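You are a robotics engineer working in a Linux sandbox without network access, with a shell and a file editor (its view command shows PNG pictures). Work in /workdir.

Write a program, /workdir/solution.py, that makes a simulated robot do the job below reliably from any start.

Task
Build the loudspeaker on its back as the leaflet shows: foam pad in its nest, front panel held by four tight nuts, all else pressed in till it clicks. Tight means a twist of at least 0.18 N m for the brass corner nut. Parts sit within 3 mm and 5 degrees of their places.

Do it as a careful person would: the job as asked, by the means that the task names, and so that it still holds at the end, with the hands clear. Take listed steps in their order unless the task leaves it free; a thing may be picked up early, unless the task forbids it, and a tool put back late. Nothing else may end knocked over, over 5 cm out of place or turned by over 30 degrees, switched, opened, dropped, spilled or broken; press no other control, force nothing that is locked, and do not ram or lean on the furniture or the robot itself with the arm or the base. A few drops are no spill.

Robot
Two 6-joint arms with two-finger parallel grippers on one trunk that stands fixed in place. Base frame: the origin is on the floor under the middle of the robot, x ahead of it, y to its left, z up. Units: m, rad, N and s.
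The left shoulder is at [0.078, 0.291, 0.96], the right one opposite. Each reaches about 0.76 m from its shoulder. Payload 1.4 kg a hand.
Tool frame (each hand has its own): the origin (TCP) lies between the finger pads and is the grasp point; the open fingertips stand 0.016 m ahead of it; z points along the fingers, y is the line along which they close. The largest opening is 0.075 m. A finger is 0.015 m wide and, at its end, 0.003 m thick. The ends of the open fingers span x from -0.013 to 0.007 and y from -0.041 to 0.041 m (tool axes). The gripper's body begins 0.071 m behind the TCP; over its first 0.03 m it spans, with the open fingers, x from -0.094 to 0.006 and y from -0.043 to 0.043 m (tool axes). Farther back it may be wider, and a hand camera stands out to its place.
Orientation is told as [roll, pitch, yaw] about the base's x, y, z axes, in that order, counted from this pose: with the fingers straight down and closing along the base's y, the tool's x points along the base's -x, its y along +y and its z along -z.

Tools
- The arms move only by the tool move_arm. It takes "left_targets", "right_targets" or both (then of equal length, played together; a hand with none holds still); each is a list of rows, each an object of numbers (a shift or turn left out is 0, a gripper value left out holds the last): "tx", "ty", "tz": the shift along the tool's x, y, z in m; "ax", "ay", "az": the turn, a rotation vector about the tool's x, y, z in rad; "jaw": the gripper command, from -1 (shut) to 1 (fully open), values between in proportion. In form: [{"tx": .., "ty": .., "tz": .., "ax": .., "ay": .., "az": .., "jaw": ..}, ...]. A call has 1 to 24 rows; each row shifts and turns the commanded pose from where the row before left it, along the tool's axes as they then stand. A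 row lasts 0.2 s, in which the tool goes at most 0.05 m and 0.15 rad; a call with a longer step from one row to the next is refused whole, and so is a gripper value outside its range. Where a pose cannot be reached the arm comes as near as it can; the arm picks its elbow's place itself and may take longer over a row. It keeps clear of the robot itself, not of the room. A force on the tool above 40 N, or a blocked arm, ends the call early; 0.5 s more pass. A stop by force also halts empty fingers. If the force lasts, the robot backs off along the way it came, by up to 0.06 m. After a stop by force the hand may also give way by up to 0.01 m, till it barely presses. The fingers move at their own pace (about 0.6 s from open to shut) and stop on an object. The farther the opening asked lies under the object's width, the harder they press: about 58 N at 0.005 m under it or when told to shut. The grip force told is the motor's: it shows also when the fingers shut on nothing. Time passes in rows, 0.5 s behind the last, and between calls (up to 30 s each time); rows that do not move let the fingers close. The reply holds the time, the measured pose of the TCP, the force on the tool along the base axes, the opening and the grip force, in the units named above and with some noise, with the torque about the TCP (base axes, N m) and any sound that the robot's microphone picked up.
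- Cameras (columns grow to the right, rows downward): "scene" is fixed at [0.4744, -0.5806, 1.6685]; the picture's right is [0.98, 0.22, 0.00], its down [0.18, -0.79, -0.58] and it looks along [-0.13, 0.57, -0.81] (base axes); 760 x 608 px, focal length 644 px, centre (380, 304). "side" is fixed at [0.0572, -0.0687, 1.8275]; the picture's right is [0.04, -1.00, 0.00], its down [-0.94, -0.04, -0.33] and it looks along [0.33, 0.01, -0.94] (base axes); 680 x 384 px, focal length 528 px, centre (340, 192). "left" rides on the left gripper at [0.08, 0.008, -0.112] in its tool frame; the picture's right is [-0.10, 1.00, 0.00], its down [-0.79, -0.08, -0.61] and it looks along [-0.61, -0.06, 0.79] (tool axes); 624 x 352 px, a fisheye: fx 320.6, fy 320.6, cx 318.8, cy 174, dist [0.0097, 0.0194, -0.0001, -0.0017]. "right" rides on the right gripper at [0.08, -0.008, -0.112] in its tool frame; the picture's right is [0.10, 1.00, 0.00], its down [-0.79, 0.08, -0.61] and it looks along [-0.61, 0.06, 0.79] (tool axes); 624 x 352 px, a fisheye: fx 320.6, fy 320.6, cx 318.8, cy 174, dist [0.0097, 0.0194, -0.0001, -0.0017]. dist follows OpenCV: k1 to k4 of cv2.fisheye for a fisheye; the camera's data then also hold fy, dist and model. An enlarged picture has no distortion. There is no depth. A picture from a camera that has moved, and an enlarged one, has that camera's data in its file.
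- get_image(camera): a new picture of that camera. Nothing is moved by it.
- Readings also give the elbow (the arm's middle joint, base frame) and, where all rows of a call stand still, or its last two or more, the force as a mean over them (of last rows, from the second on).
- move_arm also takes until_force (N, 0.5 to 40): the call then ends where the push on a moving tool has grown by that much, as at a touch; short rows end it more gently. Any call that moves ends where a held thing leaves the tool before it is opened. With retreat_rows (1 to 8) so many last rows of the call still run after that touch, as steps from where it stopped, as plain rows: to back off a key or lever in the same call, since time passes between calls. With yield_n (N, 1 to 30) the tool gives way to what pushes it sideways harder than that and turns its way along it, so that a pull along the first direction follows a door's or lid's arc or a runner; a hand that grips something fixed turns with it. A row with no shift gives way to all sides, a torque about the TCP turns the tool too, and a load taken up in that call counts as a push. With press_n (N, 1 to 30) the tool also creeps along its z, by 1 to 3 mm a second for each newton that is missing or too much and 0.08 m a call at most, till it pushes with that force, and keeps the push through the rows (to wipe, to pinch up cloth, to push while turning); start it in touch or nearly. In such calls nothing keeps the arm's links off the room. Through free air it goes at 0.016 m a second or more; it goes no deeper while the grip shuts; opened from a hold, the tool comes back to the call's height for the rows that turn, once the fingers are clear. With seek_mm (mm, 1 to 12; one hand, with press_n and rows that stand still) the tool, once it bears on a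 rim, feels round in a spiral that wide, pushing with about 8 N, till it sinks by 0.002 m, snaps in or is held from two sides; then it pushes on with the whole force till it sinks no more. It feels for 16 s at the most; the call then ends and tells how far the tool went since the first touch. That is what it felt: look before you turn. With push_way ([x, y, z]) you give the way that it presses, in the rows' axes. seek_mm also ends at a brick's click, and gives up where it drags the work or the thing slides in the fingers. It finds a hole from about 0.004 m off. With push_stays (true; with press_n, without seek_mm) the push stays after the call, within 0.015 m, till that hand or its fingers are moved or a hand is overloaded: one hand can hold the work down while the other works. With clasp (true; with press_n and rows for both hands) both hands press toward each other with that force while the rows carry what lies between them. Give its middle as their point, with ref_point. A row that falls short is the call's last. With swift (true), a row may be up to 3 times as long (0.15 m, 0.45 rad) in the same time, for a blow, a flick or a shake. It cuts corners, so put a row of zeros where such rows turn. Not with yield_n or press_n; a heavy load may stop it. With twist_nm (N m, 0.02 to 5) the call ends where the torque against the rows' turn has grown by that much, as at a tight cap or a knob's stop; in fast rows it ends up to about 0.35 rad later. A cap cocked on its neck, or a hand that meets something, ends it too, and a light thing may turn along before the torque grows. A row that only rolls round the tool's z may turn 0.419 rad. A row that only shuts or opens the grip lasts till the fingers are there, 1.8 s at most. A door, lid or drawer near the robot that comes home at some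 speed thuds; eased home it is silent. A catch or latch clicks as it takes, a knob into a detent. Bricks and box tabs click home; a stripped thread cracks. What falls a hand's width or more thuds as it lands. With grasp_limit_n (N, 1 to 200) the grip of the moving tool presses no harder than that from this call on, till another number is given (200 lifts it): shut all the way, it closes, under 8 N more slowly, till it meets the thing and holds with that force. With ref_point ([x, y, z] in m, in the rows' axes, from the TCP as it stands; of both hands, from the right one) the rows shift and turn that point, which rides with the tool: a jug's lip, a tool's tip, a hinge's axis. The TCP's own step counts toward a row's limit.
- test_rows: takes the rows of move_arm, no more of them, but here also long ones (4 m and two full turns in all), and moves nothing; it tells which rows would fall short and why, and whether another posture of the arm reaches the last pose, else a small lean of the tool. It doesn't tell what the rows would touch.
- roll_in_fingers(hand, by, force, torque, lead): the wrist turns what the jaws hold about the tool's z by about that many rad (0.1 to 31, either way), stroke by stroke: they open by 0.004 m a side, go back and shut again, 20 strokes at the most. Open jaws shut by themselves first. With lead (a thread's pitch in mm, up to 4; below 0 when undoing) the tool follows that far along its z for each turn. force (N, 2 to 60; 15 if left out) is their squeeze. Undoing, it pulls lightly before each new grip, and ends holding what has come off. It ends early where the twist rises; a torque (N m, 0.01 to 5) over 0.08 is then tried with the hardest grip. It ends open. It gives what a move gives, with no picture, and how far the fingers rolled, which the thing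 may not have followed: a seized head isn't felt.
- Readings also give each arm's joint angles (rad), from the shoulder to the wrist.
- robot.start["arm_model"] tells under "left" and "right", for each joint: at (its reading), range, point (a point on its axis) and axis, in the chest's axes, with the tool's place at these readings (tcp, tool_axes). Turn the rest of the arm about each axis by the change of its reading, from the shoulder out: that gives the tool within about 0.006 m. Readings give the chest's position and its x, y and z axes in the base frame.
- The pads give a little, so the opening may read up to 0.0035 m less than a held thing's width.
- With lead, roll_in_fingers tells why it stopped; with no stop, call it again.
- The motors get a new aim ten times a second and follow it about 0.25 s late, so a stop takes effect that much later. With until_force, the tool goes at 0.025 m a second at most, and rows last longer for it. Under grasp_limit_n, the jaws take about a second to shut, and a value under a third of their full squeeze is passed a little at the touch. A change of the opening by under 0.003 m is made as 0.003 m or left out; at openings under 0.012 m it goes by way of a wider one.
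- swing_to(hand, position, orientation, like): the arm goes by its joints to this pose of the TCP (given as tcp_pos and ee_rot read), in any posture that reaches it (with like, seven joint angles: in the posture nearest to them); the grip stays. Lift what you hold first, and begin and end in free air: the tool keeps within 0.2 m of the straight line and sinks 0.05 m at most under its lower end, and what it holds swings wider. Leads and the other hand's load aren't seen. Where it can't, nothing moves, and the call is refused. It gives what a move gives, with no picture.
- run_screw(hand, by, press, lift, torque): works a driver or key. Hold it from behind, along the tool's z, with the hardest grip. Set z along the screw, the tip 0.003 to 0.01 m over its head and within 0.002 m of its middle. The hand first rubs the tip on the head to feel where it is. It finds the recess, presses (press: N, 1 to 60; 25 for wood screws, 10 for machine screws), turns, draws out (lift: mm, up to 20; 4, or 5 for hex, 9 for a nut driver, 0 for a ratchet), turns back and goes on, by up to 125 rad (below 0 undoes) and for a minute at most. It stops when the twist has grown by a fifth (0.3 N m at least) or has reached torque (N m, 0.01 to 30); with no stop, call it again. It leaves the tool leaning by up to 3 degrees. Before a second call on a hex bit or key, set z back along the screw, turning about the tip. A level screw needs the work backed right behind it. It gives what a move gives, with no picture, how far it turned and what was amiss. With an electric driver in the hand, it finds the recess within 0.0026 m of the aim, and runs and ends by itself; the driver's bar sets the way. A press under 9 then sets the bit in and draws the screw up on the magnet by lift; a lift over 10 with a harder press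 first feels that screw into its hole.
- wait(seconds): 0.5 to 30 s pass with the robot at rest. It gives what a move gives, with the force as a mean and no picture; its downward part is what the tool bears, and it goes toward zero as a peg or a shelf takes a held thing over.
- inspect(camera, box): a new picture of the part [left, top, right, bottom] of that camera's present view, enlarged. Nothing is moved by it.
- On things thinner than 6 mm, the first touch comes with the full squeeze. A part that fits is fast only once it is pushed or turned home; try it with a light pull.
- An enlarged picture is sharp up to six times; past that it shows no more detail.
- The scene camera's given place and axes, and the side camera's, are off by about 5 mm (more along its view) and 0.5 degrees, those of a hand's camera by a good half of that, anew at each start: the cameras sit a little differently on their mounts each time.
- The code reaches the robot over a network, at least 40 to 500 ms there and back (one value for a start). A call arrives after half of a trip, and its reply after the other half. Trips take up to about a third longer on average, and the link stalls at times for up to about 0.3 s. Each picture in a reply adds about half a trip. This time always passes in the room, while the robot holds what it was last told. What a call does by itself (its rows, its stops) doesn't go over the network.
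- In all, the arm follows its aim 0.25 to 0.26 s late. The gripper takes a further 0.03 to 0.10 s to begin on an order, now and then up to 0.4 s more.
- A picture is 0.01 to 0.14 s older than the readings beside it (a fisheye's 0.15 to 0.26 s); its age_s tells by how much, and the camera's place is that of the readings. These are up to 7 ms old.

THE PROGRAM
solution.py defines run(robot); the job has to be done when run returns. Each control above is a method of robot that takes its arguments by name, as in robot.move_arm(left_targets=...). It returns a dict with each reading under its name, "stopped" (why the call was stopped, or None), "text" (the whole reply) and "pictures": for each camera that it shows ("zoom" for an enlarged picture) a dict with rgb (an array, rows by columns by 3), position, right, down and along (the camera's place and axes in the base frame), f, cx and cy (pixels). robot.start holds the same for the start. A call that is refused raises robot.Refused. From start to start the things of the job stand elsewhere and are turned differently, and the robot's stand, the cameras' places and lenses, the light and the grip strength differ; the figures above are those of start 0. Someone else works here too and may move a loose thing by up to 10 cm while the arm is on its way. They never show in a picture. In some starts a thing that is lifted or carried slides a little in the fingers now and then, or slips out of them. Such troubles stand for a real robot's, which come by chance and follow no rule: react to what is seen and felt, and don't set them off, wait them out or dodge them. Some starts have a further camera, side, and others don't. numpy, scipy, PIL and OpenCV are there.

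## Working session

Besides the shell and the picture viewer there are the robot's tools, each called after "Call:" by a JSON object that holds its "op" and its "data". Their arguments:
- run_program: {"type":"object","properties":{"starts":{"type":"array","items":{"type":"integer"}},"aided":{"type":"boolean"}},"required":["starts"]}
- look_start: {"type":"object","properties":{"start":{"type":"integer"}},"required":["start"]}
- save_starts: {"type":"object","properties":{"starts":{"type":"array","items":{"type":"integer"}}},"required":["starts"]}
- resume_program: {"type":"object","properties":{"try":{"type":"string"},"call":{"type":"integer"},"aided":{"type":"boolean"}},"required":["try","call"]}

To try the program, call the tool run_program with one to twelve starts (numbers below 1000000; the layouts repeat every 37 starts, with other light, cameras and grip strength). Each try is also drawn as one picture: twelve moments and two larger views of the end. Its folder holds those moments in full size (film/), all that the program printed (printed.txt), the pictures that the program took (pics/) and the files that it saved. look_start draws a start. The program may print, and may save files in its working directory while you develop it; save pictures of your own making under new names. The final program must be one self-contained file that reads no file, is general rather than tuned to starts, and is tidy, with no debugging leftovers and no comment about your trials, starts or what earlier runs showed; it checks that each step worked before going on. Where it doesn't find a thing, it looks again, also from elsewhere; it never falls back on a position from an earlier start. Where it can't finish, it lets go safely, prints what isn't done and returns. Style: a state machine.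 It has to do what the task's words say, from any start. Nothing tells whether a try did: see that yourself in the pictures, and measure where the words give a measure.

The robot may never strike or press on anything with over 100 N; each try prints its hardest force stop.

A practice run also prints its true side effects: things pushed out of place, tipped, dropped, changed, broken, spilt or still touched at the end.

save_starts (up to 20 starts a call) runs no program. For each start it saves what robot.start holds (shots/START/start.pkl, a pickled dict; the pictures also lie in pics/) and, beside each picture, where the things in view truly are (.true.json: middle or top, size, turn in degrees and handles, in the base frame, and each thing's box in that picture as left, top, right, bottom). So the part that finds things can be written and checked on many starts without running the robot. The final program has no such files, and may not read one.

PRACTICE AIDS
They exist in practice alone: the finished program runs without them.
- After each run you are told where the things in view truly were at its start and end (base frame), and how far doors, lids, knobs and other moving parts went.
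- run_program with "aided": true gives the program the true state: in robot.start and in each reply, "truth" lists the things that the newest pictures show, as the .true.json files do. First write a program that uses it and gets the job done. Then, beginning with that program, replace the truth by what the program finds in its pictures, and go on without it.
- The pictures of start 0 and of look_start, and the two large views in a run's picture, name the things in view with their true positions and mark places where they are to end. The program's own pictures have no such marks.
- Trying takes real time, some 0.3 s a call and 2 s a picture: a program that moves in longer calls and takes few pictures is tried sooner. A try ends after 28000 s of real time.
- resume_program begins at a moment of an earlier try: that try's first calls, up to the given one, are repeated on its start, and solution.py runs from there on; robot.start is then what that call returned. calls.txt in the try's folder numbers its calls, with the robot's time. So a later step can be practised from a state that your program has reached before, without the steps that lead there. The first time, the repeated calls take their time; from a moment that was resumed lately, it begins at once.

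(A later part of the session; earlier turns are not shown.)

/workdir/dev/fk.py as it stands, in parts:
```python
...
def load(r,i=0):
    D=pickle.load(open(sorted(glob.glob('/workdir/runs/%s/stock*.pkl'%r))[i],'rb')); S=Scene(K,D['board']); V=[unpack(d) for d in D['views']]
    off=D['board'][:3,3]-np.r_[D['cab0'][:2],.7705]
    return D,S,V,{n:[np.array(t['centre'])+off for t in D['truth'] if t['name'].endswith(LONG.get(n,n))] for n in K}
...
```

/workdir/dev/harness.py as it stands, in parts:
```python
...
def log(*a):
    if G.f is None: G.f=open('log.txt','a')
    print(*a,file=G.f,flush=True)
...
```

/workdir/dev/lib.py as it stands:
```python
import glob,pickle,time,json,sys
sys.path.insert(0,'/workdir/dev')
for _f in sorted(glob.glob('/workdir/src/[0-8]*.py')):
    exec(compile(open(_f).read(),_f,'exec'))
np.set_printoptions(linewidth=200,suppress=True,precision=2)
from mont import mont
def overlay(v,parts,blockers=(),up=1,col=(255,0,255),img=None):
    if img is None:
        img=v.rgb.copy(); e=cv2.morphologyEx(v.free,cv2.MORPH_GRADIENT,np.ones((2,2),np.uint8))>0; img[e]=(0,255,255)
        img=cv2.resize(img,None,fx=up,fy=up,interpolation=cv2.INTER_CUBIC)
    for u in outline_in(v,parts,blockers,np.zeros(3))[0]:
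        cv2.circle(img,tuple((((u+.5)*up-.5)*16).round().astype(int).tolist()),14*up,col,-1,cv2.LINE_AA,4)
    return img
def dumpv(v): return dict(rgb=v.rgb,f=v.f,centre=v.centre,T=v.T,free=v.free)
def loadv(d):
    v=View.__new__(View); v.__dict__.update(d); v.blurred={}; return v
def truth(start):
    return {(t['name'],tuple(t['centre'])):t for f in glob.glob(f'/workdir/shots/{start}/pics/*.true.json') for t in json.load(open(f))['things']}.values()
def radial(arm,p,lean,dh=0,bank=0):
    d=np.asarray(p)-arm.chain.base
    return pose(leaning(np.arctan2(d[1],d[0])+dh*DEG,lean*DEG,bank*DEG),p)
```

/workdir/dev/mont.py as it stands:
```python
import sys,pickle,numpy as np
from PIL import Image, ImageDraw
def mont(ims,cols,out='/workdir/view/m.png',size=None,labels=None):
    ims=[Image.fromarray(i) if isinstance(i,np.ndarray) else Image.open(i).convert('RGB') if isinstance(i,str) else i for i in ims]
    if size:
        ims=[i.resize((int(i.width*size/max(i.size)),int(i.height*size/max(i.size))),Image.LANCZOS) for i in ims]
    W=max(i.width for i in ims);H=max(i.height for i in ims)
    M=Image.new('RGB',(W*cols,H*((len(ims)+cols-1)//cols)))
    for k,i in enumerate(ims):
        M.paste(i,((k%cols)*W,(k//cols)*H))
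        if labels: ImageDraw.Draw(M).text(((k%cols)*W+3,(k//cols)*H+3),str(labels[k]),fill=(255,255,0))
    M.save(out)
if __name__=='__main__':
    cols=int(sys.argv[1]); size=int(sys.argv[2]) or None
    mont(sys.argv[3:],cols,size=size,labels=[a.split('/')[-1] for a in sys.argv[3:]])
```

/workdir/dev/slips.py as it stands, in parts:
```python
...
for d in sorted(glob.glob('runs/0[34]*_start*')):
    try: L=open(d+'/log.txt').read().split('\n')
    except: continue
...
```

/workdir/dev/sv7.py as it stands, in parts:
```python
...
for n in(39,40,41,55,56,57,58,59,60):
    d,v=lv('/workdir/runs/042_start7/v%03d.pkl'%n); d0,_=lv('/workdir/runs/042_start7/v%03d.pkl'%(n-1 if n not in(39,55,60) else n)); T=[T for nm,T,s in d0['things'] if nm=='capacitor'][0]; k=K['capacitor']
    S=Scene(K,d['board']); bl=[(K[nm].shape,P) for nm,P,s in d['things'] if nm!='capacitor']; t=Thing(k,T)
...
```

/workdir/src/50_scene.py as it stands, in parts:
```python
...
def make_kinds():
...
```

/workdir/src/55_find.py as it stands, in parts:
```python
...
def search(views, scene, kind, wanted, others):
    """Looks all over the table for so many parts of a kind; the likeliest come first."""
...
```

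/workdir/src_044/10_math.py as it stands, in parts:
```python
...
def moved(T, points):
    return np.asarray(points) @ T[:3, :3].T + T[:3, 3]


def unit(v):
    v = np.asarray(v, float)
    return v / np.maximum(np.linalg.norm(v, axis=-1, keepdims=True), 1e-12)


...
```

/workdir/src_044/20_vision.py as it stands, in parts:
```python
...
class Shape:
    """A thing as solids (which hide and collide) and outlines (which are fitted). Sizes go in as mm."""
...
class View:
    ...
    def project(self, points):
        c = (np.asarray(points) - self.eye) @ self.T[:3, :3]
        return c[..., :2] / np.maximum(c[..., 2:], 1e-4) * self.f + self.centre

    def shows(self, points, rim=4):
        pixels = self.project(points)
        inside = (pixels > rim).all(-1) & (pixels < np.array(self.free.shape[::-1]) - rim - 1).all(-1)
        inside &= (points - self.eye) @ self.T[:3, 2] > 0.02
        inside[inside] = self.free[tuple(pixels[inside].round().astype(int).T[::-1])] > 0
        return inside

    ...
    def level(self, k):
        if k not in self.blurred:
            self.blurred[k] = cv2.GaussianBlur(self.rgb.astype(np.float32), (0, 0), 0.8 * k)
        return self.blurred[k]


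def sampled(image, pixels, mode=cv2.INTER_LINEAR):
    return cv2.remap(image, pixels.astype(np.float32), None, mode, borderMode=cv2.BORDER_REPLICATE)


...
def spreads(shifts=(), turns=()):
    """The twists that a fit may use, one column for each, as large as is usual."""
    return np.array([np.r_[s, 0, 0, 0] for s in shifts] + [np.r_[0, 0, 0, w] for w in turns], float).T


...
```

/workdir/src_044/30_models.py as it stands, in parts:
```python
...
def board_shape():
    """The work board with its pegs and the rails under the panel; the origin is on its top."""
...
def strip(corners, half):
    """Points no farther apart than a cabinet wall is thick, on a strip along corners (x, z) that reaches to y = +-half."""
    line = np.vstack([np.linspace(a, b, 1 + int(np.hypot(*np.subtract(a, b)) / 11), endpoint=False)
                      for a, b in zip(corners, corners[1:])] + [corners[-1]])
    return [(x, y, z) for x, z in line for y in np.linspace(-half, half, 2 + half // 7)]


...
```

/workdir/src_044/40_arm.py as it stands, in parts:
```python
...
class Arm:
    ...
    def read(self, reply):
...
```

```bash
cd /workdir/dev; export OMP_NUM_THREADS=1 OPENBLAS_NUM_THREADS=1; ./sl 046_start100 185 235
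cat > t21.py <<'E'
from harness import *
import re,sys
rows=[]
for d in sorted(glob.glob('/workdir/runs/04[3-6]_start*')):
    if not os.path.exists(d+'/log.txt'): continue
    txt=open(d+'/log.txt').read()
    for m in re.finditer(r'^INSERT nut c(\d+) t(\d+).*\n((?: .*\n)*)(\w+)',txt,re.M):
        L=re.findall(r'landed (\S+) off \[(\S+) (\S+) (\S+)\] tilt (\S+) Fz \S+ #(\d+)',m[3])
        if not L: continue
        out=[]
        for s,x,y,z,t,n in L[-2:]:
            try: v=pickle.load(open(d+'/v%03d.pkl'%int(n),'rb'))
            except FileNotFoundError: continue
            sight=v['things'][v['index']][1][:3,3]-v['T'][:3,3]; h=unit(sight*[1,1,0]); o=np.array([float(x),float(y),0])
            out.append('%s z%5.1f vis%5.1f x%4.1f t%4.1f e%.0f'%(s,float(z),o@h*-sight[2]/np.linalg.norm(sight[:2]),o@np.cross(Z,h),float(t),np.degrees(np.arcsin(-unit(sight)[2]))))
        nx=re.search(r'nut \S+ height (\S+) .* at (\[.*?\])',txt[m.end():])
        print(d.split('/')[-1].replace('_start','.'),m[1],' | '.join(out[-1:]),m[4][:3],nx and nx[1])
E
python3 t21.py > /tmp/o.txt; wc -l /tmp/o.txt; python3 - <<'E'
import re
R=[(float(re.search(r'vis *(\S+)',l)[1]),l.strip()) for l in open('/tmp/o.txt') if 'vis' in l]
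R.sort()
for _,l in R[:6]+R[-26:]: print(l)
E
```

```text
lower [-0.7 0.0 19.9] r(0.6 0.9 16.8|-0.5) in [0.6 0.9 16.8] in [-0.7 0.3 0.7] p3(-0.3 1.4 0.3) jaw 49 -> 48.8 
CHECK c297 see r150/-10/-0 .88 t0 e(-1.2 0.5 -0.3) t0#49 
LOOK c302 see r-75/-10/-1 .77 t8 e(-0.6 1.7 -0.1) t0#50 
PLAN c306 plan nut right 2.7 final -90/-18/1 -75/-25/0 G [6.9 0.0 19.0] open [44.5 44.5] 
PICK c306 see r-90/-17/1 .71 t8 e(-0.7 1.5 -0.1) t0#51 trim -90/-18/2 [-1.2 -1.4 -1.4] -> [0.8 -0.6 0.5] 2 calls jaw 0 -> 20.5 see r-90/-18/2 .62 t11 e(-0.4 3.2 1.3) t2#52 
INSERT c315 held.46 e(-0.6 2.1 2.0) t11#53 cab.59(-0.8 0.8 1.9) cab.58(-0.4 -0.2 1.9) stud 0.00/0 [0.0 0.0 0.0] held.49 e(-0.4 3.2 2.6) t12#56 cab.56(-0.4 -1.0 2.5) peck -75/-29/-3 [-3.1 0.9 8.9] lag [-2.3 26.4 -12.6 12.6 11.0 -1.1] cab.56(0.8 0.0 1.8) landed 0.64 off [-1.95 0.34 -1.8] tilt 1.0 Fz 1.5 #59 peck -75/-29/-3 [-1.3 -0.2 8.4] lag [-0.5 25.0 -12.2 10.5 9.6 -1.7] cab.57(0.3 -0.5 2.8) landed 0.63 off [-1.13 -0.32 -3.3] tilt 0.7 Fz 1.9 #61 jaw 44 -> 44.4 
STANCE c330 cab.54(2.2 0.5 0.4) nut 0.05 height -99.0 err [55.4 -134.5 -104.7] y166 t0 at [-42.0 -191.0 5.5] #63 cab.59(-0.9 -0.7 0.6) nut 0.00 height -99.0 err [55.9 -133.7 -104.7] y166 t0 at [-42.0 -191.0 5.5] #65 cab.65(0.6 0.1 0.8) nut 0.06 height -99.0 err [55.5 -133.8 -104.7] y166 t0 at [-42.0 -191.0 5.5] #67 TROUBLE Lost('the nut is not on its stud') 
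RECOVER c342 jaw 62 -> 61.6 
LOOK c346 see r150/-10/0 .57 t92 e(52.8 -125.4 -98.8) t0#68 
PLAN c348 plan nut right 4.1 relay to [-46.6 -316.5 18.9] -90/-37/0 45/35/0 G [-12.1 0.0 11.6] open [44.5 44.5] 
PICK c348 see r-90/-37/0 .60 t91 e(57.2 -125.3 -99.0) t0#69 trim -90/-36/0 [0.6 -0.6 0.2] -> [0.6 -0.6 0.2] 0 calls jaw 0 -> 0.0 
104 /tmp/o.txt
043.7 514 0.43 z -6.2 vis -8.5 x 0.7 t 1.2 e79 STA 6.6
046.76 399 0.51 z -4.8 vis -8.5 x-0.6 t 2.0 e76 STA 6.2
043.13 298 0.47 z -5.1 vis -7.9 x 1.1 t 2.9 e73 STA 5.3
044.24 354 0.56 z -5.7 vis -7.5 x 0.4 t 2.0 e58 STA 5.3
046.97 700 0.42 z -6.0 vis -7.1 x-0.2 t 1.3 e57 STA 6.3
043.7 845 0.52 z -5.8 vis -7.0 x-0.2 t 1.2 e66 STA 6.6
043.7 394 0.39 z -6.0 vis -4.4 x-0.3 t 1.0 e56 STA 6.7
043.7 711 0.44 z -4.5 vis -4.4 x 0.0 t 1.0 e57 STA 5.7
044.26 824 0.43 z -6.3 vis -4.4 x-0.5 t 1.7 e61 STA 6.0
046.90 597 0.40 z -7.5 vis -4.4 x-0.3 t 1.8 e64 STA 6.4
046.97 263 0.42 z -3.8 vis -4.4 x-0.2 t 1.6 e57 STA 7.3
044.22 563 0.43 z -4.7 vis -4.3 x-0.6 t 1.1 e58 STA 6.4
043.18 252 0.37 z -4.7 vis -4.2 x-0.3 t 1.1 e58 STA 6.9
044.4 586 0.40 z -4.9 vis -4.2 x-0.4 t 1.2 e56 STA 6.8
046.84 681 0.40 z -4.6 vis -4.1 x 0.9 t 1.4 e56 STA 6.2
044.22 684 0.48 z -3.8 vis -4.0 x-0.3 t 2.2 e72 STA 6.2
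046.97 384 0.43 z -7.9 vis -3.9 x 0.4 t 1.3 e85 STA 6.5
044.4 334 0.58 z -4.0 vis -3.7 x-0.1 t 0.5 e47 STA 6.3
046.76 546 0.35 z -4.2 vis -3.5 x 0.1 t 0.9 e63 STA 6.1
044.12 598 0.30 z -4.1 vis -3.4 x-0.1 t 0.3 e67 STA 6.6
046.84 364 0.46 z -4.5 vis -3.4 x 0.0 t 1.3 e67 STA 7.2
046.85 328 0.39 z -5.5 vis -3.3 x-0.1 t 0.4 e70 STA 5.6
046.88 394 0.43 z -4.3 vis -3.3 x-0.0 t 1.1 e57 STA 7.6
046.89 768 0.45 z -6.4 vis -3.1 x-0.1 t 0.8 e69 STA 6.3
046.94 772 0.50 z -5.9 vis -2.8 x 0.4 t 1.3 e67 STA 6.4
046.85 663 0.36 z -4.2 vis -2.6 x 0.4 t 0.2 e68 STA 5.6
043.9 393 0.51 z -3.2 vis -2.5 x 0.1 t 1.1 e59 STA 5.6
044.12 293 0.35 z -6.2 vis -2.5 x 0.4 t 1.6 e68 STA 5.4
046.88 642 0.38 z -4.7 vis -2.5 x 1.0 t 0.7 e70 STA 5.9
043.13 707 0.63 z -2.9 vis -1.9 x-0.3 t 0.6 e67 STA 6.4
044.15 448 0.58 z -2.9 vis -0.2 x 1.6 t 0.3 e61 STA -99.0
046.100 315 0.63 z -3.3 vis  1.5 x-1.2 t 0.7 e86 STA -99.0
```

```bash
cd /workdir/dev; export OMP_NUM_THREADS=1 OPENBLAS_NUM_THREADS=1; sed -n 1,75p ../src/20_vision.py | head -5; grep -n "class View" -A32 ../src/20_vision.py; cat lib.py | head -30; cat t9.py | head -20
```

```text
# ---------------------------------------------------------------- shapes and pictures

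class Shape:
110:class View:
111-    """A pinhole picture with its camera's pose; `free` marks the pixels that the hands do not cover."""
112-
113-    def __init__(self, picture):
114-        self.rgb = np.asarray(picture["rgb"])
115-        self.f, self.centre = picture["f"], np.array([picture["cx"], picture["cy"]]) - 0.5
116-        u, _, vt = np.linalg.svd(np.array([picture["right"], picture["down"], picture["along"]]).T)
117-        self.T = pose(u @ vt, picture["position"])
118-        self.free = np.ones(self.rgb.shape[:2], np.uint8)
119-        self.blurred = {}
120-
121-    @property
122-    def eye(self):
123-        return self.T[:3, 3]
124-
125-    def project(self, points):
126-        c = (np.asarray(points) - self.eye) @ self.T[:3, :3]
127-        return c[..., :2] / np.maximum(c[..., 2:], 1e-4) * self.f + self.centre
128-
129-    def shows(self, points, rim=4):
130-        pixels = self.project(points)
131-        inside = (pixels > rim).all(-1) & (pixels < np.array(self.free.shape[::-1]) - rim - 1).all(-1)
132-        inside &= (points - self.eye) @ self.T[:3, 2] > 0.02
133-        inside[inside] = self.free[tuple(pixels[inside].round().astype(int).T[::-1])] > 0
134-        return inside
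135-
136-    def cover(self, hulls):
137-        for hull in hulls:
138-            if ((hull - self.eye) @ self.T[:3, 2] > 0.005).all():
139-                corners = np.clip(self.project(hull), -9000, 9000).round().astype(np.int32)
140-                cv2.fillConvexPoly(self.free, cv2.convexHull(corners), 0)
141-
142-    def cut(self, middle, radius, pitch=0.0):
import glob,pickle,time,json,sys
sys.path.insert(0,'/workdir/dev')
for _f in sorted(glob.glob('/workdir/src/[0-8]*.py')):
    exec(compile(open(_f).read(),_f,'exec'))
np.set_printoptions(linewidth=200,suppress=True,precision=2)
from mont import mont
def overlay(v,parts,blockers=(),up=1,col=(255,0,255),img=None):
    if img is None:
        img=v.rgb.copy(); e=cv2.morphologyEx(v.free,cv2.MORPH_GRADIENT,np.ones((2,2),np.uint8))>0; img[e]=(0,255,255)
        img=cv2.resize(img,None,fx=up,fy=up,interpolation=cv2.INTER_CUBIC)
    for u in outline_in(v,parts,blockers,np.zeros(3))[0]:
        cv2.circle(img,tuple((((u+.5)*up-.5)*16).round().astype(int).tolist()),14*up,col,-1,cv2.LINE_AA,4)
    return img
def dumpv(v): return dict(rgb=v.rgb,f=v.f,centre=v.centre,T=v.T,free=v.free)
def loadv(d):
    v=View.__new__(View); v.__dict__.update(d); v.blurred={}; return v
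def truth(start):
    return {(t['name'],tuple(t['centre'])):t for f in glob.glob(f'/workdir/shots/{start}/pics/*.true.json') for t in json.load(open(f))['things']}.values()
def radial(arm,p,lean,dh=0,bank=0):
    d=np.asarray(p)-arm.chain.base
    return pose(leaning(np.arctan2(d[1],d[0])+dh*DEG,lean*DEG,bank*DEG),p)
from harness import *
restore(sys.argv[1],None)
b=G.b; S=b.scene; th=b.thing; kind=th.kind
S.trunk=(trunk_shape(),S.board@inv(shift(G.cab0[0],G.cab0[1],.7705)))
print(kind.name,mm(moved(inv(S.board),th.middle)),th.T[:3,2])
for slide in ((0,0),(.03,0),(0,-.03)):
  S.move_assembly(shift(*slide,0)@S.board); relief=S.relief(); print('slide',slide)
  for arm in b.bench.arms:
    poses=(th.T@kind.spins()[None]@kind.grasps.G[:,None]).reshape(-1,4,4)
    width=np.repeat(kind.grasps.width,len(kind.spins()))
    for w in np.unique(width):
        ok=(poses[:,2,2]<-.45)&(np.abs(poses[:,2,1])<.55)&(width==w)
        room=np.minimum(*(arm.calibration.rough_joints(shift(0,0,up)@poses)[1] for up in (0,PICK_LIFT)))
        ok2=ok&(room>.04)
        if not ok2.any(): continue
        P=poses[ok2]; pts=hand_points(w+.011)
        res={}
        for nm,r in dict(all=relief,own=Relief(S.board,[th.part]),trunk=Relief(S.board,[S.trunk]),rest=Relief(S.board,S.parts(th))).items():
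            c,a=r.clearance(P,pts); res[nm]=c
        for i in np.argsort(-np.minimum(res['all'],a))[:3]: print('    ',arm.side,w,hl(P[i]),*['%s %.1f'%(k,v[i]*1000) for k,v in res.items()],'room %.2f'%room[ok2][i], 'above %.1f'%(a[i]*1000))
```

```bash
cd /workdir/dev; export OMP_NUM_THREADS=1 OPENBLAS_NUM_THREADS=1
cat > t22.py <<'E'
from harness import *
import re,sys
K=make_kinds(); kind=K['nut']; R=[]
for d in sorted(glob.glob('/workdir/runs/04[3-6]_start*')):
    if not os.path.exists(d+'/log.txt'): continue
    txt=open(d+'/log.txt').read()
    for m in re.finditer(r'see nut \S+ \S+ (\S+) moved .* tilt (\d+) err \[(.*?)\].*#(\d+)',txt):
        if float(m[1])<.3: continue
        try: v=pickle.load(open(d+'/v%03d.pkl'%int(m[4]),'rb'))
        except FileNotFoundError: continue
        view=loadv(dict(rgb=cv2.imdecode(v['png'],1),free=cv2.imdecode(v['free'],0),f=v['f'],centre=v['centre'],T=v['T']))
        if v['things'][v['index']][0]!='nut': continue
        T=v['things'][v['index']][1]
        points=moved(T,kind.middle+.87*(kind.corners-kind.middle)); h=hue(sampled(view.level(1),view.project(points)[None]))[0]
        seen=view.shows(points)
        R.append((np.percentile(h[seen,1],15) if seen.any() else 9,np.linalg.norm([float(x) for x in m[3].split()]),d[-12:],m[4],m[1],m[2]))
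R.sort()
print(len(R)); print([round(float(r[0]),2) for r in R[::20]])
for r in R[-14:]: print('%.2f err %.0f'%r[:2],*r[2:])
print('mirages'); 
for r in R:
    if r[1]>8: print('%.2f err %.0f'%r[:2],*r[2:])
E
python3 t22.py | head -60
```

```text
375
[-1.45, -1.3, -1.26, -1.2, -1.16, -1.13, -1.11, -1.06, -1.03, -0.98, -0.93, -0.89, -0.84, -0.8, -0.75, -0.63, -0.5, -0.45, -0.34]
-0.32 err 2 /046_start76 77 0.65 0
-0.32 err 1 s/043_start8 41 0.71 0
-0.31 err 3 /044_start22 76 0.74 5
-0.31 err 170 046_start100 69 0.60 91
-0.31 err 0 /046_start88 41 0.71 0
-0.28 err 2 /046_start76 44 0.67 0
-0.24 err 3 s/043_start6 55 0.63 0
-0.20 err 1 /045_start51 13 0.71 0
-0.19 err 1 /045_start51 11 0.70 0
-0.19 err 1 /045_start51 12 0.71 0
-0.15 err 1 s/044_start4 84 0.67 0
-0.12 err 168 046_start100 68 0.57 92
-0.09 err 1 s/044_start4 49 0.75 0
-0.07 err 1 /044_start22 47 0.70 0
mirages
-0.61 err 222 046_start100 150 0.34 90
-0.59 err 256 /044_start15 191 0.32 40
-0.59 err 256 /044_start15 203 0.31 36
-0.59 err 220 046_start100 100 0.35 86
-0.57 err 256 /044_start15 197 0.32 38
-0.56 err 256 /044_start15 209 0.33 36
-0.51 err 222 046_start100 149 0.60 90
-0.50 err 159 046_start100 188 0.35 90
-0.49 err 91 /044_start15 116 0.31 45
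-0.49 err 158 046_start100 186 0.35 90
-0.49 err 158 046_start100 203 0.36 90
-0.48 err 159 046_start100 200 0.33 90
-0.48 err 160 046_start100 204 0.36 90
-0.48 err 159 046_start100 196 0.35 90
-0.48 err 159 046_start100 189 0.35 90
-0.47 err 159 046_start100 198 0.34 90
-0.47 err 159 046_start100 199 0.36 90
-0.47 err 158 046_start100 187 0.33 90
-0.46 err 159 046_start100 192 0.37 90
-0.46 err 159 046_start100 193 0.38 90
-0.46 err 159 046_start100 194 0.36 90
-0.46 err 159 046_start100 191 0.35 90
-0.45 err 159 046_start100 195 0.37 90
-0.43 err 159 046_start100 197 0.77 90
-0.39 err 159 046_start100 190 0.72 90
-0.38 err 91 /044_start15 115 0.39 45
-0.36 err 256 /044_start15 196 0.42 38
-0.35 err 159 046_start100 202 0.36 90
-0.34 err 159 046_start100 153 0.38 90
-0.31 err 170 046_start100 69 0.60 91
-0.12 err 168 046_start100 68 0.57 92
```

```bash
cd /workdir; python3 dev/mont.py 4 300 runs/046_start100/my068* runs/046_start100/my149* runs/046_start100/my190* runs/046_start100/my197*; dev/sl 046_start100 235 330 | cut -c1-260
```

```text
jaw 0 -> 0.0 TROUBLE Lost('the fingers missed the nut') 
RECOVER c356 jaw 12 -> 12.1 
SEARCH c360 search nut 8 0.47[-92.3 131.0 11.6] 0.38[-31.4 -281.4 8.5] 0.33[-93.7 228.3 11.2] 0.24[-2.4 158.6 12.3] 0.14[-140.0 -23.8 104.3] 
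LOOK c371 see r-90/-10/0 .70 t0 e(-0.8 -0.0 -0.5) t0#70 
PLAN c374 plan nut right 1.5 final -90/-0/-0 -60/0/0 G [-1.0 0.0 19.0] open [44.5 44.5] 
PICK c374 see r-90/0/0 .60 t0 e(-1.1 0.5 -0.6) t0#71 trim -90/0/0 [-1.1 0.2 0.5] -> [0.4 0.6 0.9] 1 calls jaw 0 -> 20.7 see r-90/0/1 .48 t0 e(-0.7 0.1 0.3) t0#72 
INSERT c382 held.61 e(0.3 0.8 1.0) t1#73 cab.59(-1.1 2.1 0.3) cab.58(-0.6 0.3 0.3) stud 0.41/17 [0.0 -0.0 -0.0] held.51 e(0.1 0.5 1.0) t1#76 cab.56(-0.4 -0.1 0.3) peck -60/1/-1 [-0.3 -1.4 6.2] lag [0.3 21.1 -15.0 19.9 5.3 -0.0] cab.55(-1.3 -1.3 0.2) landed 0.4
STANCE c395 cab.53(1.2 0.5 -0.3) nut 0.68 height 6.4 err [-0.7 2.0 0.2] y-175 t0 at [-98.0 -55.0 105.5] #81 cab.60(-1.2 -0.5 0.6) nut 0.73 height 6.3 err [0.1 2.7 0.2] y-175 t0 at [-98.0 -55.0 105.5] #83 cab.65(0.2 0.7 0.6) nut 0.67 height 6.2 err [-0.2 1.9 0.
SCREW c405 cab.66(-0.1 -0.2 0.4) trim 146/0/0 [-1.2 -0.8 -2.4] -> [-1.2 -0.8 -2.4] 0 calls jaw 13 -> 22.0 turn 0.15 -63/1/0 [-0.2 -0.4 10.4] w 22.0 F [2.8 1.5 0.4] Mz +0.030 lag [-4.4 -12.2 9.3 4.8 -21.6 35.8] back 145/-0/0 [1.3 -3.3 13.4] w 50.2 F [1.3 1.1 0.
SCREW c411 cab.65(0.2 -0.4 0.8) trim 145/1/-0 [1.1 -2.9 -0.7] -> [0.2 0.5 -1.5] 3 calls jaw 13 -> 22.0 turn 0.15 -62/1/0 [-0.6 -1.0 11.3] w 20.7 F [ 1.6 -0.3  1.4] Mz +0.050 lag [-3.1 -8.4 11.0 0.9 -20.8 44.3] back 145/-0/0 [1.2 -3.8 12.2] w 49.7 F [ 0.4  1.  
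SCREW c418 cab.65(-0.0 0.1 0.6) trim 145/1/-0 [1.2 -3.7 -0.8] -> [-0.0 -0.5 -1.9] 1 calls jaw 13 -> 22.0 turn 0.15 -62/1/0 [-0.9 0.0 10.3] w 22.0 F [0.9 0.5 3. ] Mz +0.070 lag [-6.6 -9.8 11.1 3.5 -20.6 45.9] back 145/-0/0 [1.6 -3.4 12.2] w 49.9 F [0.7 1.4 0.9]
SCREW c423 cab.65(-0.2 -0.0 0.3) trim 146/1/0 [1.7 -3.2 0.0] -> [-0.1 -0.3 -1.1] 1 calls jaw 13 -> 22.0 turn 0.15 -64/0/-0 [0.8 -2.2 10.3] w 20.7 F [2.1 1.8 2.7] Mz +0.040 lag [-0.1 -7.6 10.0 -0.7 -18.1 23.2] back 145/-0/0 [0.5 -2.9 12.4] w 49.7 F [ 1.7  1.6 -
SCREW c428 cab.66(-0.3 0.4 0.5) trim 145/1/-0 [0.8 -3.1 0.2] -> [-0.5 -0.1 -0.8] 1 calls jaw 13 -> 22.0 turn 0.15 -62/1/0 [-0.0 -0.4 10.8] w 22.0 F [1.4 0.6 2.9] Mz +0.040 lag [-4.8 -14.9 13.1 -5.9 -15.5 49.5] back 145/-1/0 [0.2 -1.7 11.5] w 49.9 F [1.9 0.4 0.
SCREW c433 cab.67(-1.3 0.2 0.4) trim 146/0/0 [1.5 -1.7 0.2] -> [-0.6 -0.4 -0.6] 1 calls jaw 13 -> 22.0 turn 0.15 -63/1/0 [2.0 -2.0 10.2] w 20.7 F [ 0.9 -0.5  2.1] Mz +0.020 lag [-1.7 -10.3 8.8 -3.4 -23.8 27.0] back 145/-0/0 [1.8 -2.4 10.6] w 49.7 F [1.6 1.3 0.
SCREW c438 cab.66(1.2 -0.4 0.4) trim 145/0/0 [0.6 -1.8 -0.2] -> [0.1 -0.4 -0.8] 1 calls jaw 13 -> 22.0 turn 0.15 -63/1/0 [0.1 -0.4 9.5] w 22.0 F [1.4 0.1 1.8] Mz +0.020 lag [-4.1 -11.5 8.2 -1.9 -14.1 38.3] back 145/-0/0 [2.1 -1.9 9.9] w 50.2 F [ 2.   1.7 -0.4]
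SCREW c443 cab.68(0.1 0.2 0.4) trim 145/1/0 [2.0 -2.0 -0.3] -> [-0.1 -0.4 -1.5] 1 calls jaw 13 -> 21.8 turn 0.15 -62/1/0 [0.6 -1.5 7.9] w 20.9 F [ 1.4  0.4 -0.3] Mz +0.050 lag [-2.7 -13.7 7.2 -0.6 -18.7 45.8] back 145/-0/0 [0.6 -2.9 10.2] w 49.7 F [1.2 0.7 0.4
SCREW c448 cab.66(-0.2 0.2 0.4) trim 145/1/-0 [0.7 -2.9 0.6] -> [-0.7 -0.1 -0.4] 1 calls jaw 13 -> 22.0 turn 0.15 -62/1/0 [-0.2 -0.3 8.6] w 22.0 F [ 0.5 -0.2  1.1] Mz +0.060 lag [-7.0 -13.5 12.3 -5.8 -17.7 45.4] back 145/-0/0 [2.4 -3.0 9.5] w 50.2 F [ 1.3  1.6
SCREW c453 cab.67(0.2 0.2 0.6) trim 145/1/0 [2.3 -3.1 0.2] -> [-0.4 -0.6 -1.4] 1 calls jaw 13 -> 22.0 turn 0.15 -62/1/0 [0.2 -1.5 7.5] w 20.7 F [0.6 0.  1.3] Mz +0.060 lag [-3.4 -9.4 5.5 0.9 -18.8 49.2] back 145/-0/0 [-0.0 -0.8 10.1] w 49.7 F [ 1.5  1.4 -0.1] 
```

View /workdir/view/m.png

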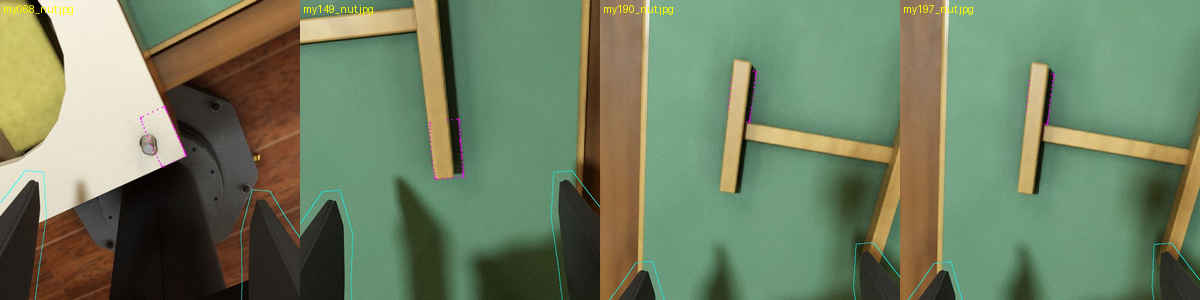

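```bash
cd /workdir/dev; export OMP_NUM_THREADS=1 OPENBLAS_NUM_THREADS=1; cp -r ../src ../src_046
cat > t23.py <<'E'
from harness import *
import re
d='/workdir/runs/046_start100'; views=[]
for n in (100,149,150,153,186,188,190,195,197,200,204):
    v=pickle.load(open(d+'/v%03d.pkl'%n,'rb'))
    view=loadv(dict(rgb=cv2.imdecode(v['png'],1),free=cv2.imdecode(v['free'],0),f=v['f'],centre=v['centre'],T=v['T']))
    B=v['board']; f=fit([view],[(board_shape(),B)],moved(B,[-.08,.178,0]),spreads(np.diag([.003,.003,.001]),np.eye(3)*.004))
    view.T=inv(f.move)@view.T; view.blurred={}
    if f.score>.5: views.append(view)
print(len(views))
for h in (4,6,8,10,12,14):
    print(h,[ '%.2f'%fit(views,[(Shape().box((-75,178-w,0),(10,178+w,h)),B)],B[:3,3],spreads(np.eye(3)*1e-5)).score for w in (3,3.5,4,4.5,5)])
E
python3 t23.py; cat ed.py
```

```text
0
4 ['0.00', '0.00', '0.00', '0.00', '0.00']
6 ['0.00', '0.00', '0.00', '0.00', '0.00']
8 ['0.00', '0.00', '0.00', '0.00', '0.00']
10 ['0.00', '0.00', '0.00', '0.00', '0.00']
12 ['0.00', '0.00', '0.00', '0.00', '0.00']
14 ['0.00', '0.00', '0.00', '0.00', '0.00']
import glob
def sub(prefix,old,new):
    f=glob.glob('/workdir/src/%s*.py'%prefix)[0] if prefix[0].isdigit() else prefix; s=open(f).read()
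    assert s.count(old)==1,(f,s.count(old),old[:60]); open(f,'w').write(s.replace(old,new))
def between(prefix,a,b,new):
    f=glob.glob('/workdir/src/%s*.py'%prefix)[0] if prefix[0].isdigit() else prefix; s=open(f).read()
    assert s.count(a)==1,(f,s.count(a),a); i=s.index(a); j=s.index(b,i+1) if b else len(s); open(f,'w').write(s[:i]+new+s[j:])
```

```bash
cd /workdir/dev; export OMP_NUM_THREADS=1 OPENBLAS_NUM_THREADS=1; ls ../runs/046_start100/stock*
cat > t23.py <<'E'
from harness import *
d=pickle.load(open(sorted(glob.glob('/workdir/runs/046_start100/stock*.pkl'),key=os.path.getsize)[-1],'rb'))
best=None
for f in sorted(glob.glob('/workdir/runs/046_start100/stock*.pkl'))[1:]:
    e=pickle.load(open(f,'rb'))
    if best is None or len(e['views'])>len(best['views']): best=e
d=best; B=d['board']; views=[]
for v in d['views']:
    view=loadv(dict(rgb=cv2.imdecode(v['jpg'],1),free=cv2.imdecode(v['free'],0),f=v['f'],centre=v['centre'],T=v['T']))
    if not view.shows(moved(B,np.array([[0,.178,0]])))[0]: continue
    view=view.cut(moved(B,[0,.178,0]),.13)
    f=fit([view],[(board_shape(),B)],moved(B,[0,.178,0]),spreads(np.diag([.003,.003,.001]),np.eye(3)*.004))
    view.T=inv(f.move)@view.T; view.blurred={}; print('%.2f'%f.score,end=' ')
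    if f.score>.4: views.append(view)
print(len(views))
for h in (4,6,8,10,12,14):
    print(h,[ '%.2f'%fit(views,[(Shape().box((-75,178-w,0),(10,178+w,h),'t'),B)],B[:3,3],spreads(np.eye(3)*1e-5)).score for w in (3,3.5,4,4.5,5)])
E
python3 t23.py
```

```text
../runs/046_start100/stock0054.pkl
../runs/046_start100/stock0371.pkl
../runs/046_start100/stock0508.pkl
../runs/046_start100/stock0719.pkl
../runs/046_start100/stock0738.pkl
../runs/046_start100/stock0789.pkl
../runs/046_start100/stock0810.pkl
../runs/046_start100/stock0831.pkl
../runs/046_start100/stock1018.pkl
0.00 0.00 0.00 0.00 0.00 0.00 0.00 0.00 0.00 0.00 0.00 0.00 0.00 0.00 0.00 0
4 ['0.00', '0.00', '0.00', '0.00', '0.00']
6 ['0.00', '0.00', '0.00', '0.00', '0.00']
8 ['0.00', '0.00', '0.00', '0.00', '0.00']
10 ['0.00', '0.00', '0.00', '0.00', '0.00']
12 ['0.00', '0.00', '0.00', '0.00', '0.00']
14 ['0.00', '0.00', '0.00', '0.00', '0.00']
```

```bash
cd /workdir; sed -n 142,310p src/20_vision.py
```

```text
    def cut(self, middle, radius, pitch=0.0):
        """The part of the view round a point, with pixels no finer than `pitch` m there."""
        size = np.array(self.free.shape[::-1])
        pixels = self.project(middle + radius * np.vstack([around(8), Z / 2, -Z / 2]))
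        low = np.clip(pixels.min(0) - 8, 0, size - 16).astype(int)
        high = np.clip(pixels.max(0) + 8, low + 16, size).astype(int)
        part, window = copy(self), np.s_[low[1]:high[1], low[0]:high[0]]
        part.rgb, part.free, part.centre, part.blurred = self.rgb[window], self.free[window], self.centre - low, {}
        scale = np.linalg.norm(middle - self.eye) / max(self.f * pitch, 1e-9)
        if scale < 1:
            part.rgb = cv2.resize(part.rgb, None, fx=scale, fy=scale, interpolation=cv2.INTER_AREA)
            part.free = cv2.resize(part.free, None, fx=scale, fy=scale, interpolation=cv2.INTER_NEAREST)
            part.f, part.centre = self.f * scale, (part.centre + 0.5) * scale - 0.5
        return part

    def level(self, k):
        if k not in self.blurred:
            self.blurred[k] = cv2.GaussianBlur(self.rgb.astype(np.float32), (0, 0), 0.8 * k)
        return self.blurred[k]


def sampled(image, pixels, mode=cv2.INTER_LINEAR):
    return cv2.remap(image, pixels.astype(np.float32), None, mode, borderMode=cv2.BORDER_REPLICATE)


def clear_of(eye, points, parts, blockers):
    """Which of the points can be seen from the eye, given the parts they lie on and other things round about."""
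    seen = np.ones(len(points), bool)
    for things, grow in ((parts, -0.25 * MM), (blockers, 1.5 * MM)):
        for shape, T in [part for part in things if part[0].solids]:
            rays, centre = unit(points - eye), moved(T, shape.ball[0]) - eye
            index = np.flatnonzero(seen & (centre @ centre - (rays @ centre) ** 2 < shape.ball[1] ** 2))
            if len(index):
                back = inv(T)
                seen[index] = ~shape.hides(moved(back, eye), moved(back, points[index]), grow)
    return seen


def unhidden(view, points, parts, blockers):
    seen = view.shows(points)
    seen[seen] = clear_of(view.eye, points[seen], parts, blockers)
    return seen


def outlines(view, parts, spacing):
    """Points and tangents along the parts' outlines, so many pixels apart."""
    found = [shape.outline(moved(inv(T), view.eye), spacing / min(view.f, 700)) for shape, T in parts]
    return (np.vstack([moved(T, points) for (points, _), (_, T) in zip(found, parts)]),
            np.vstack([tangents @ T[:3, :3].T for (_, tangents), (_, T) in zip(found, parts)]))


def outline_in(view, parts, blockers, pivot, spacing=7):
    """Visible outline points: their pixels, tangents and normals, and how a twist about the pivot shifts them."""
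    points, tangents = outlines(view, parts, spacing)
    seen = unhidden(view, points, parts, blockers)
    points, tangents = points[seen], tangents[seen]
    pixels, c = view.project(points), (points - view.eye) @ view.T[:3, :3]
    along = unit(view.project(points + 1e-4 * tangents) - pixels)
    across = along[:, ::-1] * [-1, 1]
    slope = (np.c_[across, -(across * c[:, :2]).sum(1) / c[:, 2]] * view.f / c[:, 2:]) @ view.T[:3, :3].T
    return pixels, along, across, np.c_[slope, np.cross(points - pivot, slope)], points


def edges_across(view, pixels, along, across, k, reach):
    """Strength (0 to 1) and place of the picture's edges across each outline point, in steps of k pixels."""
    line = pixels[:, None] + (np.arange(-reach - 1, reach + 2) * k)[None, :, None] * across[:, None]
    taps = [sampled(view.level(k), line + a * k * along[:, None]) for a in (-2, 0, 2)]
    colour = sum(taps) / 3
    step = np.linalg.norm(colour[:, 2:] - colour[:, :-2], axis=2)
    drift = np.linalg.norm(taps[2] - taps[0], axis=2)[:, 1:-1] / 2
    light = gaussian_filter1d(np.linalg.norm(colour, axis=2), 3, axis=1)[:, 1:-1]
    contrast = np.maximum(step - drift, 0) / (light + 60)
    left, mid, right = step[:, :-2], step[:, 1:-1], step[:, 2:]
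    peak = np.pad((mid >= left) & (mid > right), ((0, 0), (1, 1)))
    between = np.pad(np.clip((left - right) / np.minimum(2 * (left - 2 * mid + right), -1e-6), -0.5, 0.5), ((0, 0), (1, 1)))
    peak &= (contrast > 0.02) & (sampled(view.free, line[:, 1:-1], cv2.INTER_NEAREST) > 0)
    return peak * contrast ** 2 / (contrast ** 2 + 0.07 ** 2), between + np.arange(-reach, reach + 1)


EDGE_TRUST = 0.15


def settle(J, strength, place, x, spent, widths):
    """Least squares on the linearised outline, each point drawn to the edges near it; x counts in spreads."""
    for width in widths:
        miss = place - (J @ x)[:, None]
        pull = strength * np.exp(-0.5 * (miss / width) ** 2)
        total = pull.sum(1)
        weight = total / (total + 0.15) * EDGE_TRUST / width ** 2
        mean = (pull * miss).sum(1) / np.maximum(total, 1e-9)
        x = x + np.linalg.solve(J.T @ (J * weight[:, None]) + np.eye(len(x)), J.T @ (weight * mean) - x - spent)
    hits = (strength * np.exp(-0.5 * ((place - (J @ x)[:, None]) / 1.2) ** 2)).max(1)
    return x, hits, weight


def promising(J, strength, reach):
    """A few different twists that lay much of the outline on edges, by random search."""
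    soft = gaussian_filter1d(maximum_filter1d(strength, 3, axis=1), 1.2, axis=1)
    soft[:, [0, -1]] = 0
    tries = RNG.normal(size=(2000, J.shape[1])) * RNG.uniform(0.4, 1.3, (2000, 1))
    for scatter in (0.25, 0.1, 0):
        worth = soft[np.arange(len(J)), np.clip((tries @ J.T + reach + 0.5).astype(int), 0, 2 * reach)].sum(1)
        tries = tries[np.argsort(0.5 * (tries ** 2).sum(1) - EDGE_TRUST * worth)[:40]]
        if scatter:
            tries = np.vstack([tries] + [tries + RNG.normal(size=tries.shape) * scatter for _ in range(25)])
    starts = [np.zeros(J.shape[1])]
    for x in tries:
        if len(starts) < 7 and all(np.abs(J @ (x - other)).mean() > 1.5 for other in starts):
            starts.append(x)
    return starts


def spreads(shifts=(), turns=()):
    """The twists that a fit may use, one column for each, as large as is usual."""
    return np.array([np.r_[s, 0, 0, 0] for s in shifts] + [np.r_[0, 0, 0, w] for w in turns], float).T


def weakest(normals, hits):
    """The share of hits among the outline's points that face the way in which the fewest have met an edge."""
    floor = 0.02 * len(hits) * np.eye(2)
    shares = np.linalg.solve(normals.T @ normals + floor, normals.T * hits @ normals + floor * hits.mean())
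    return np.linalg.eigvals(shares).real.min()


Fit = namedtuple("Fit", "move score weakest count information")


def fit(views, parts, pivot, twists, blockers=(), search=True):
    """Moves the parts together about the pivot, till their outlines lie on the edges in the pictures."""
    move, spent, spans = np.eye(4), np.zeros(twists.shape[1]), None
    for turn_no in range(6):
        now, centre = [(shape, move @ T) for shape, T in parts], moved(move, pivot)
        seen = [outline_in(view, now, blockers, centre) for view in views]
        if sum(len(o[0]) for o in seen) < 10:
            return Fit(np.eye(4), 0.0, 0.0, 0, np.zeros((6, 6)))
        if spans is None:
            spans = [2.5 * np.percentile(np.linalg.norm(o[3] @ twists, axis=1), 75) if search and len(o[0]) else 6
                     for o in seen]
        steps = [int(np.clip(np.ceil(span / 24), 1, 6)) for span in spans]
        reach = int(np.clip(max(span / k for span, k in zip(spans, steps)) * 1.3 + 3, 7, 40))
        found = [edges_across(view, *o[:3], k, reach) + (o[3] / k,) for view, o, k in zip(views, seen, steps) if len(o[0])]
        strength, place, slopes = (np.vstack(column) for column in zip(*found))
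        J = slopes @ twists
        starts = promising(J, strength, reach) if search and turn_no == 0 else [0 * spent]
        widths = (3, 2.5, 2, 1.5, 1.2, 1, 1) if turn_no < 2 else (1.5, 1.2, 1, 1, 0.8, 0.8)
        x, hits, weight = max((settle(J, strength, place, x, spent, widths) for x in starts),
                              key=lambda s: 2 * EDGE_TRUST * s[1].sum() - 0.5 * ((s[0] + spent) ** 2).sum())
        spent, twist = spent + x, twists @ x
        move = pose(turn(twist[3:]), centre + twist[:3]) @ shift(-centre) @ move
        if turn_no and max(steps) == 1 and np.abs(J @ x).max() < 0.5:
            break
        spans = [min(span / 2.5, 8 * k) for span, k in zip(spans, steps)]
    each = zip(seen, np.split(hits, np.cumsum([len(o[0]) for o in seen])))
    balanced = sum(weakest(o[2], some) * len(some) for o, some in each if len(some)) / len(hits)
    return Fit(move, float(hits.mean()), balanced, len(hits), slopes.T @ (slopes * weight[:, None]))


def fit_hard(views, parts, pivot, twists, blockers=(), enough=0.68, tries=45):
    """As fit, but begins anew from other places till the outlines lie well."""
    best = fit(views, parts, pivot, twists, blockers)
    for attempt in range(tries):
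        if best.score > enough:
            break
        twist = twists @ RNG.normal(size=twists.shape[1])
        start = pose(turn(twist[3:]), pivot + twist[:3]) @ shift(-pivot) if attempt % 3 else best.move
        found = fit(views, [(shape, start @ T) for shape, T in parts], pivot, twists, blockers)
        if found.score > best.score and found.count > best.count / 2:
            best = found._replace(move=found.move @ start)
    return best
```

```bash
cd /workdir/dev; export OMP_NUM_THREADS=1 OPENBLAS_NUM_THREADS=1
python3 - <<'E'
s=open('t23.py').read()
s=s.replace("d=best;","rails=Shape()\nfor x, half in ((-82, 62), (16, 62), (102, 32)): rails.box((x-5,178-half,0),(x+5,178+half,14),'t')\nd=best;").replace('board_shape()','rails')
open('t23.py','w').write(s)
E
python3 t23.py
```

```text
0.47 0.37 0.52 0.46 0.39 0.27 0.42 0.33 0.07 0.00 0.06 0.30 0.30 0.46 0.31 5
4 ['0.36', '0.31', '0.29', '0.32', '0.42']
6 ['0.15', '0.15', '0.16', '0.18', '0.23']
8 ['0.15', '0.15', '0.18', '0.20', '0.21']
10 ['0.29', '0.27', '0.30', '0.33', '0.26']
12 ['0.24', '0.28', '0.32', '0.38', '0.37']
14 ['0.29', '0.31', '0.26', '0.20', '0.20']
```

```bash
cd /workdir; for d in runs/046_start*; do grep -A7 "^PLAN panel" $d/log.txt | grep -E "plan|trim" | head -2| cut -c1-130 | tr '\n' ' '; echo; done; f=$(ls runs/046_start76/my*_panel.jpg | head -3); python3 dev/mont.py 3 400 $f
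```

```text
   plan panel left 3.0 final 0/10/-0 -0/10/0 G [-38.7 56.5 14.7] open [49.0 49.0]    trim 1/11/0 [0.2 0.5 0.7] -> [0.2 0.5 0.7] 0 calls 
   plan panel left 2.5 final -0/10/0 1/10/0 G [-38.0 56.5 10.7] open [49.0 49.0]    trim -1/10/-0 [1.0 -0.4 0.0] -> [1.0 -0.4 0.0] 0 calls 
   plan panel left 2.5 final 1/10/0 0/10/0 G [-38.0 56.5 10.7] open [49.0 49.0]    trim 0/10/0 [-0.8 -1.1 -0.6] -> [0.2 0.5 -0.2] 2 calls 
   plan panel left 2.4 final -0/5/0 -0/5/0 G [-37.5 56.5 10.9] open [49.0 49.0]    trim -1/5/0 [0.2 -0.9 -0.3] -> [0.2 -0.9 -0.3] 0 calls 
   plan panel left 3.7 final -1/20/0 -1/20/0 G [-40.4 56.5 14.1] open [49.0 49.0]    trim -1/20/-1 [1.0 2.0 0.3] -> [0.4 -0.6 0.8] 2 calls 
   plan panel left 3.0 final 0/10/-0 1/10/0 G [-38.7 56.5 14.7] open [49.0 49.0]    trim 0/10/0 [0.5 -1.5 1.0] -> [1.1 0.5 1.6] 1 calls 
   plan panel left 2.7 final -0/10/0 -0/10/0 G [-38.7 56.5 14.7] open [49.0 49.0]    trim -0/10/0 [-0.3 -0.2 -0.3] -> [-0.3 -0.2 -0.3] 0 calls 
   plan panel left 2.7 final -0/10/0 -0/10/0 G [-38.7 56.5 14.7] open [49.0 49.0]    trim -1/10/0 [-0.7 -0.6 0.0] -> [-0.7 -0.6 0.0] 0 calls 
   plan panel left 2.8 final -0/10/0 -1/10/0 G [-38.7 56.5 14.7] open [49.0 49.0]    trim -1/10/1 [0.0 -1.3 0.2] -> [0.5 0.7 0.5] 2 calls 

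   plan panel left 2.9 final -0/10/0 -0/10/0 G [-38.7 56.5 14.7] open [49.0 49.0]    trim -0/10/0 [-0.1 0.2 -0.6] -> [-0.1 0.2 -0.6] 0 calls 
   plan panel left 3.0 final -0/10/0 -0/10/0 G [-38.7 56.5 14.7] open [49.0 49.0]    trim -0/10/0 [-0.8 0.0 -0.6] -> [-0.8 0.0 -0.6] 0 calls 
```

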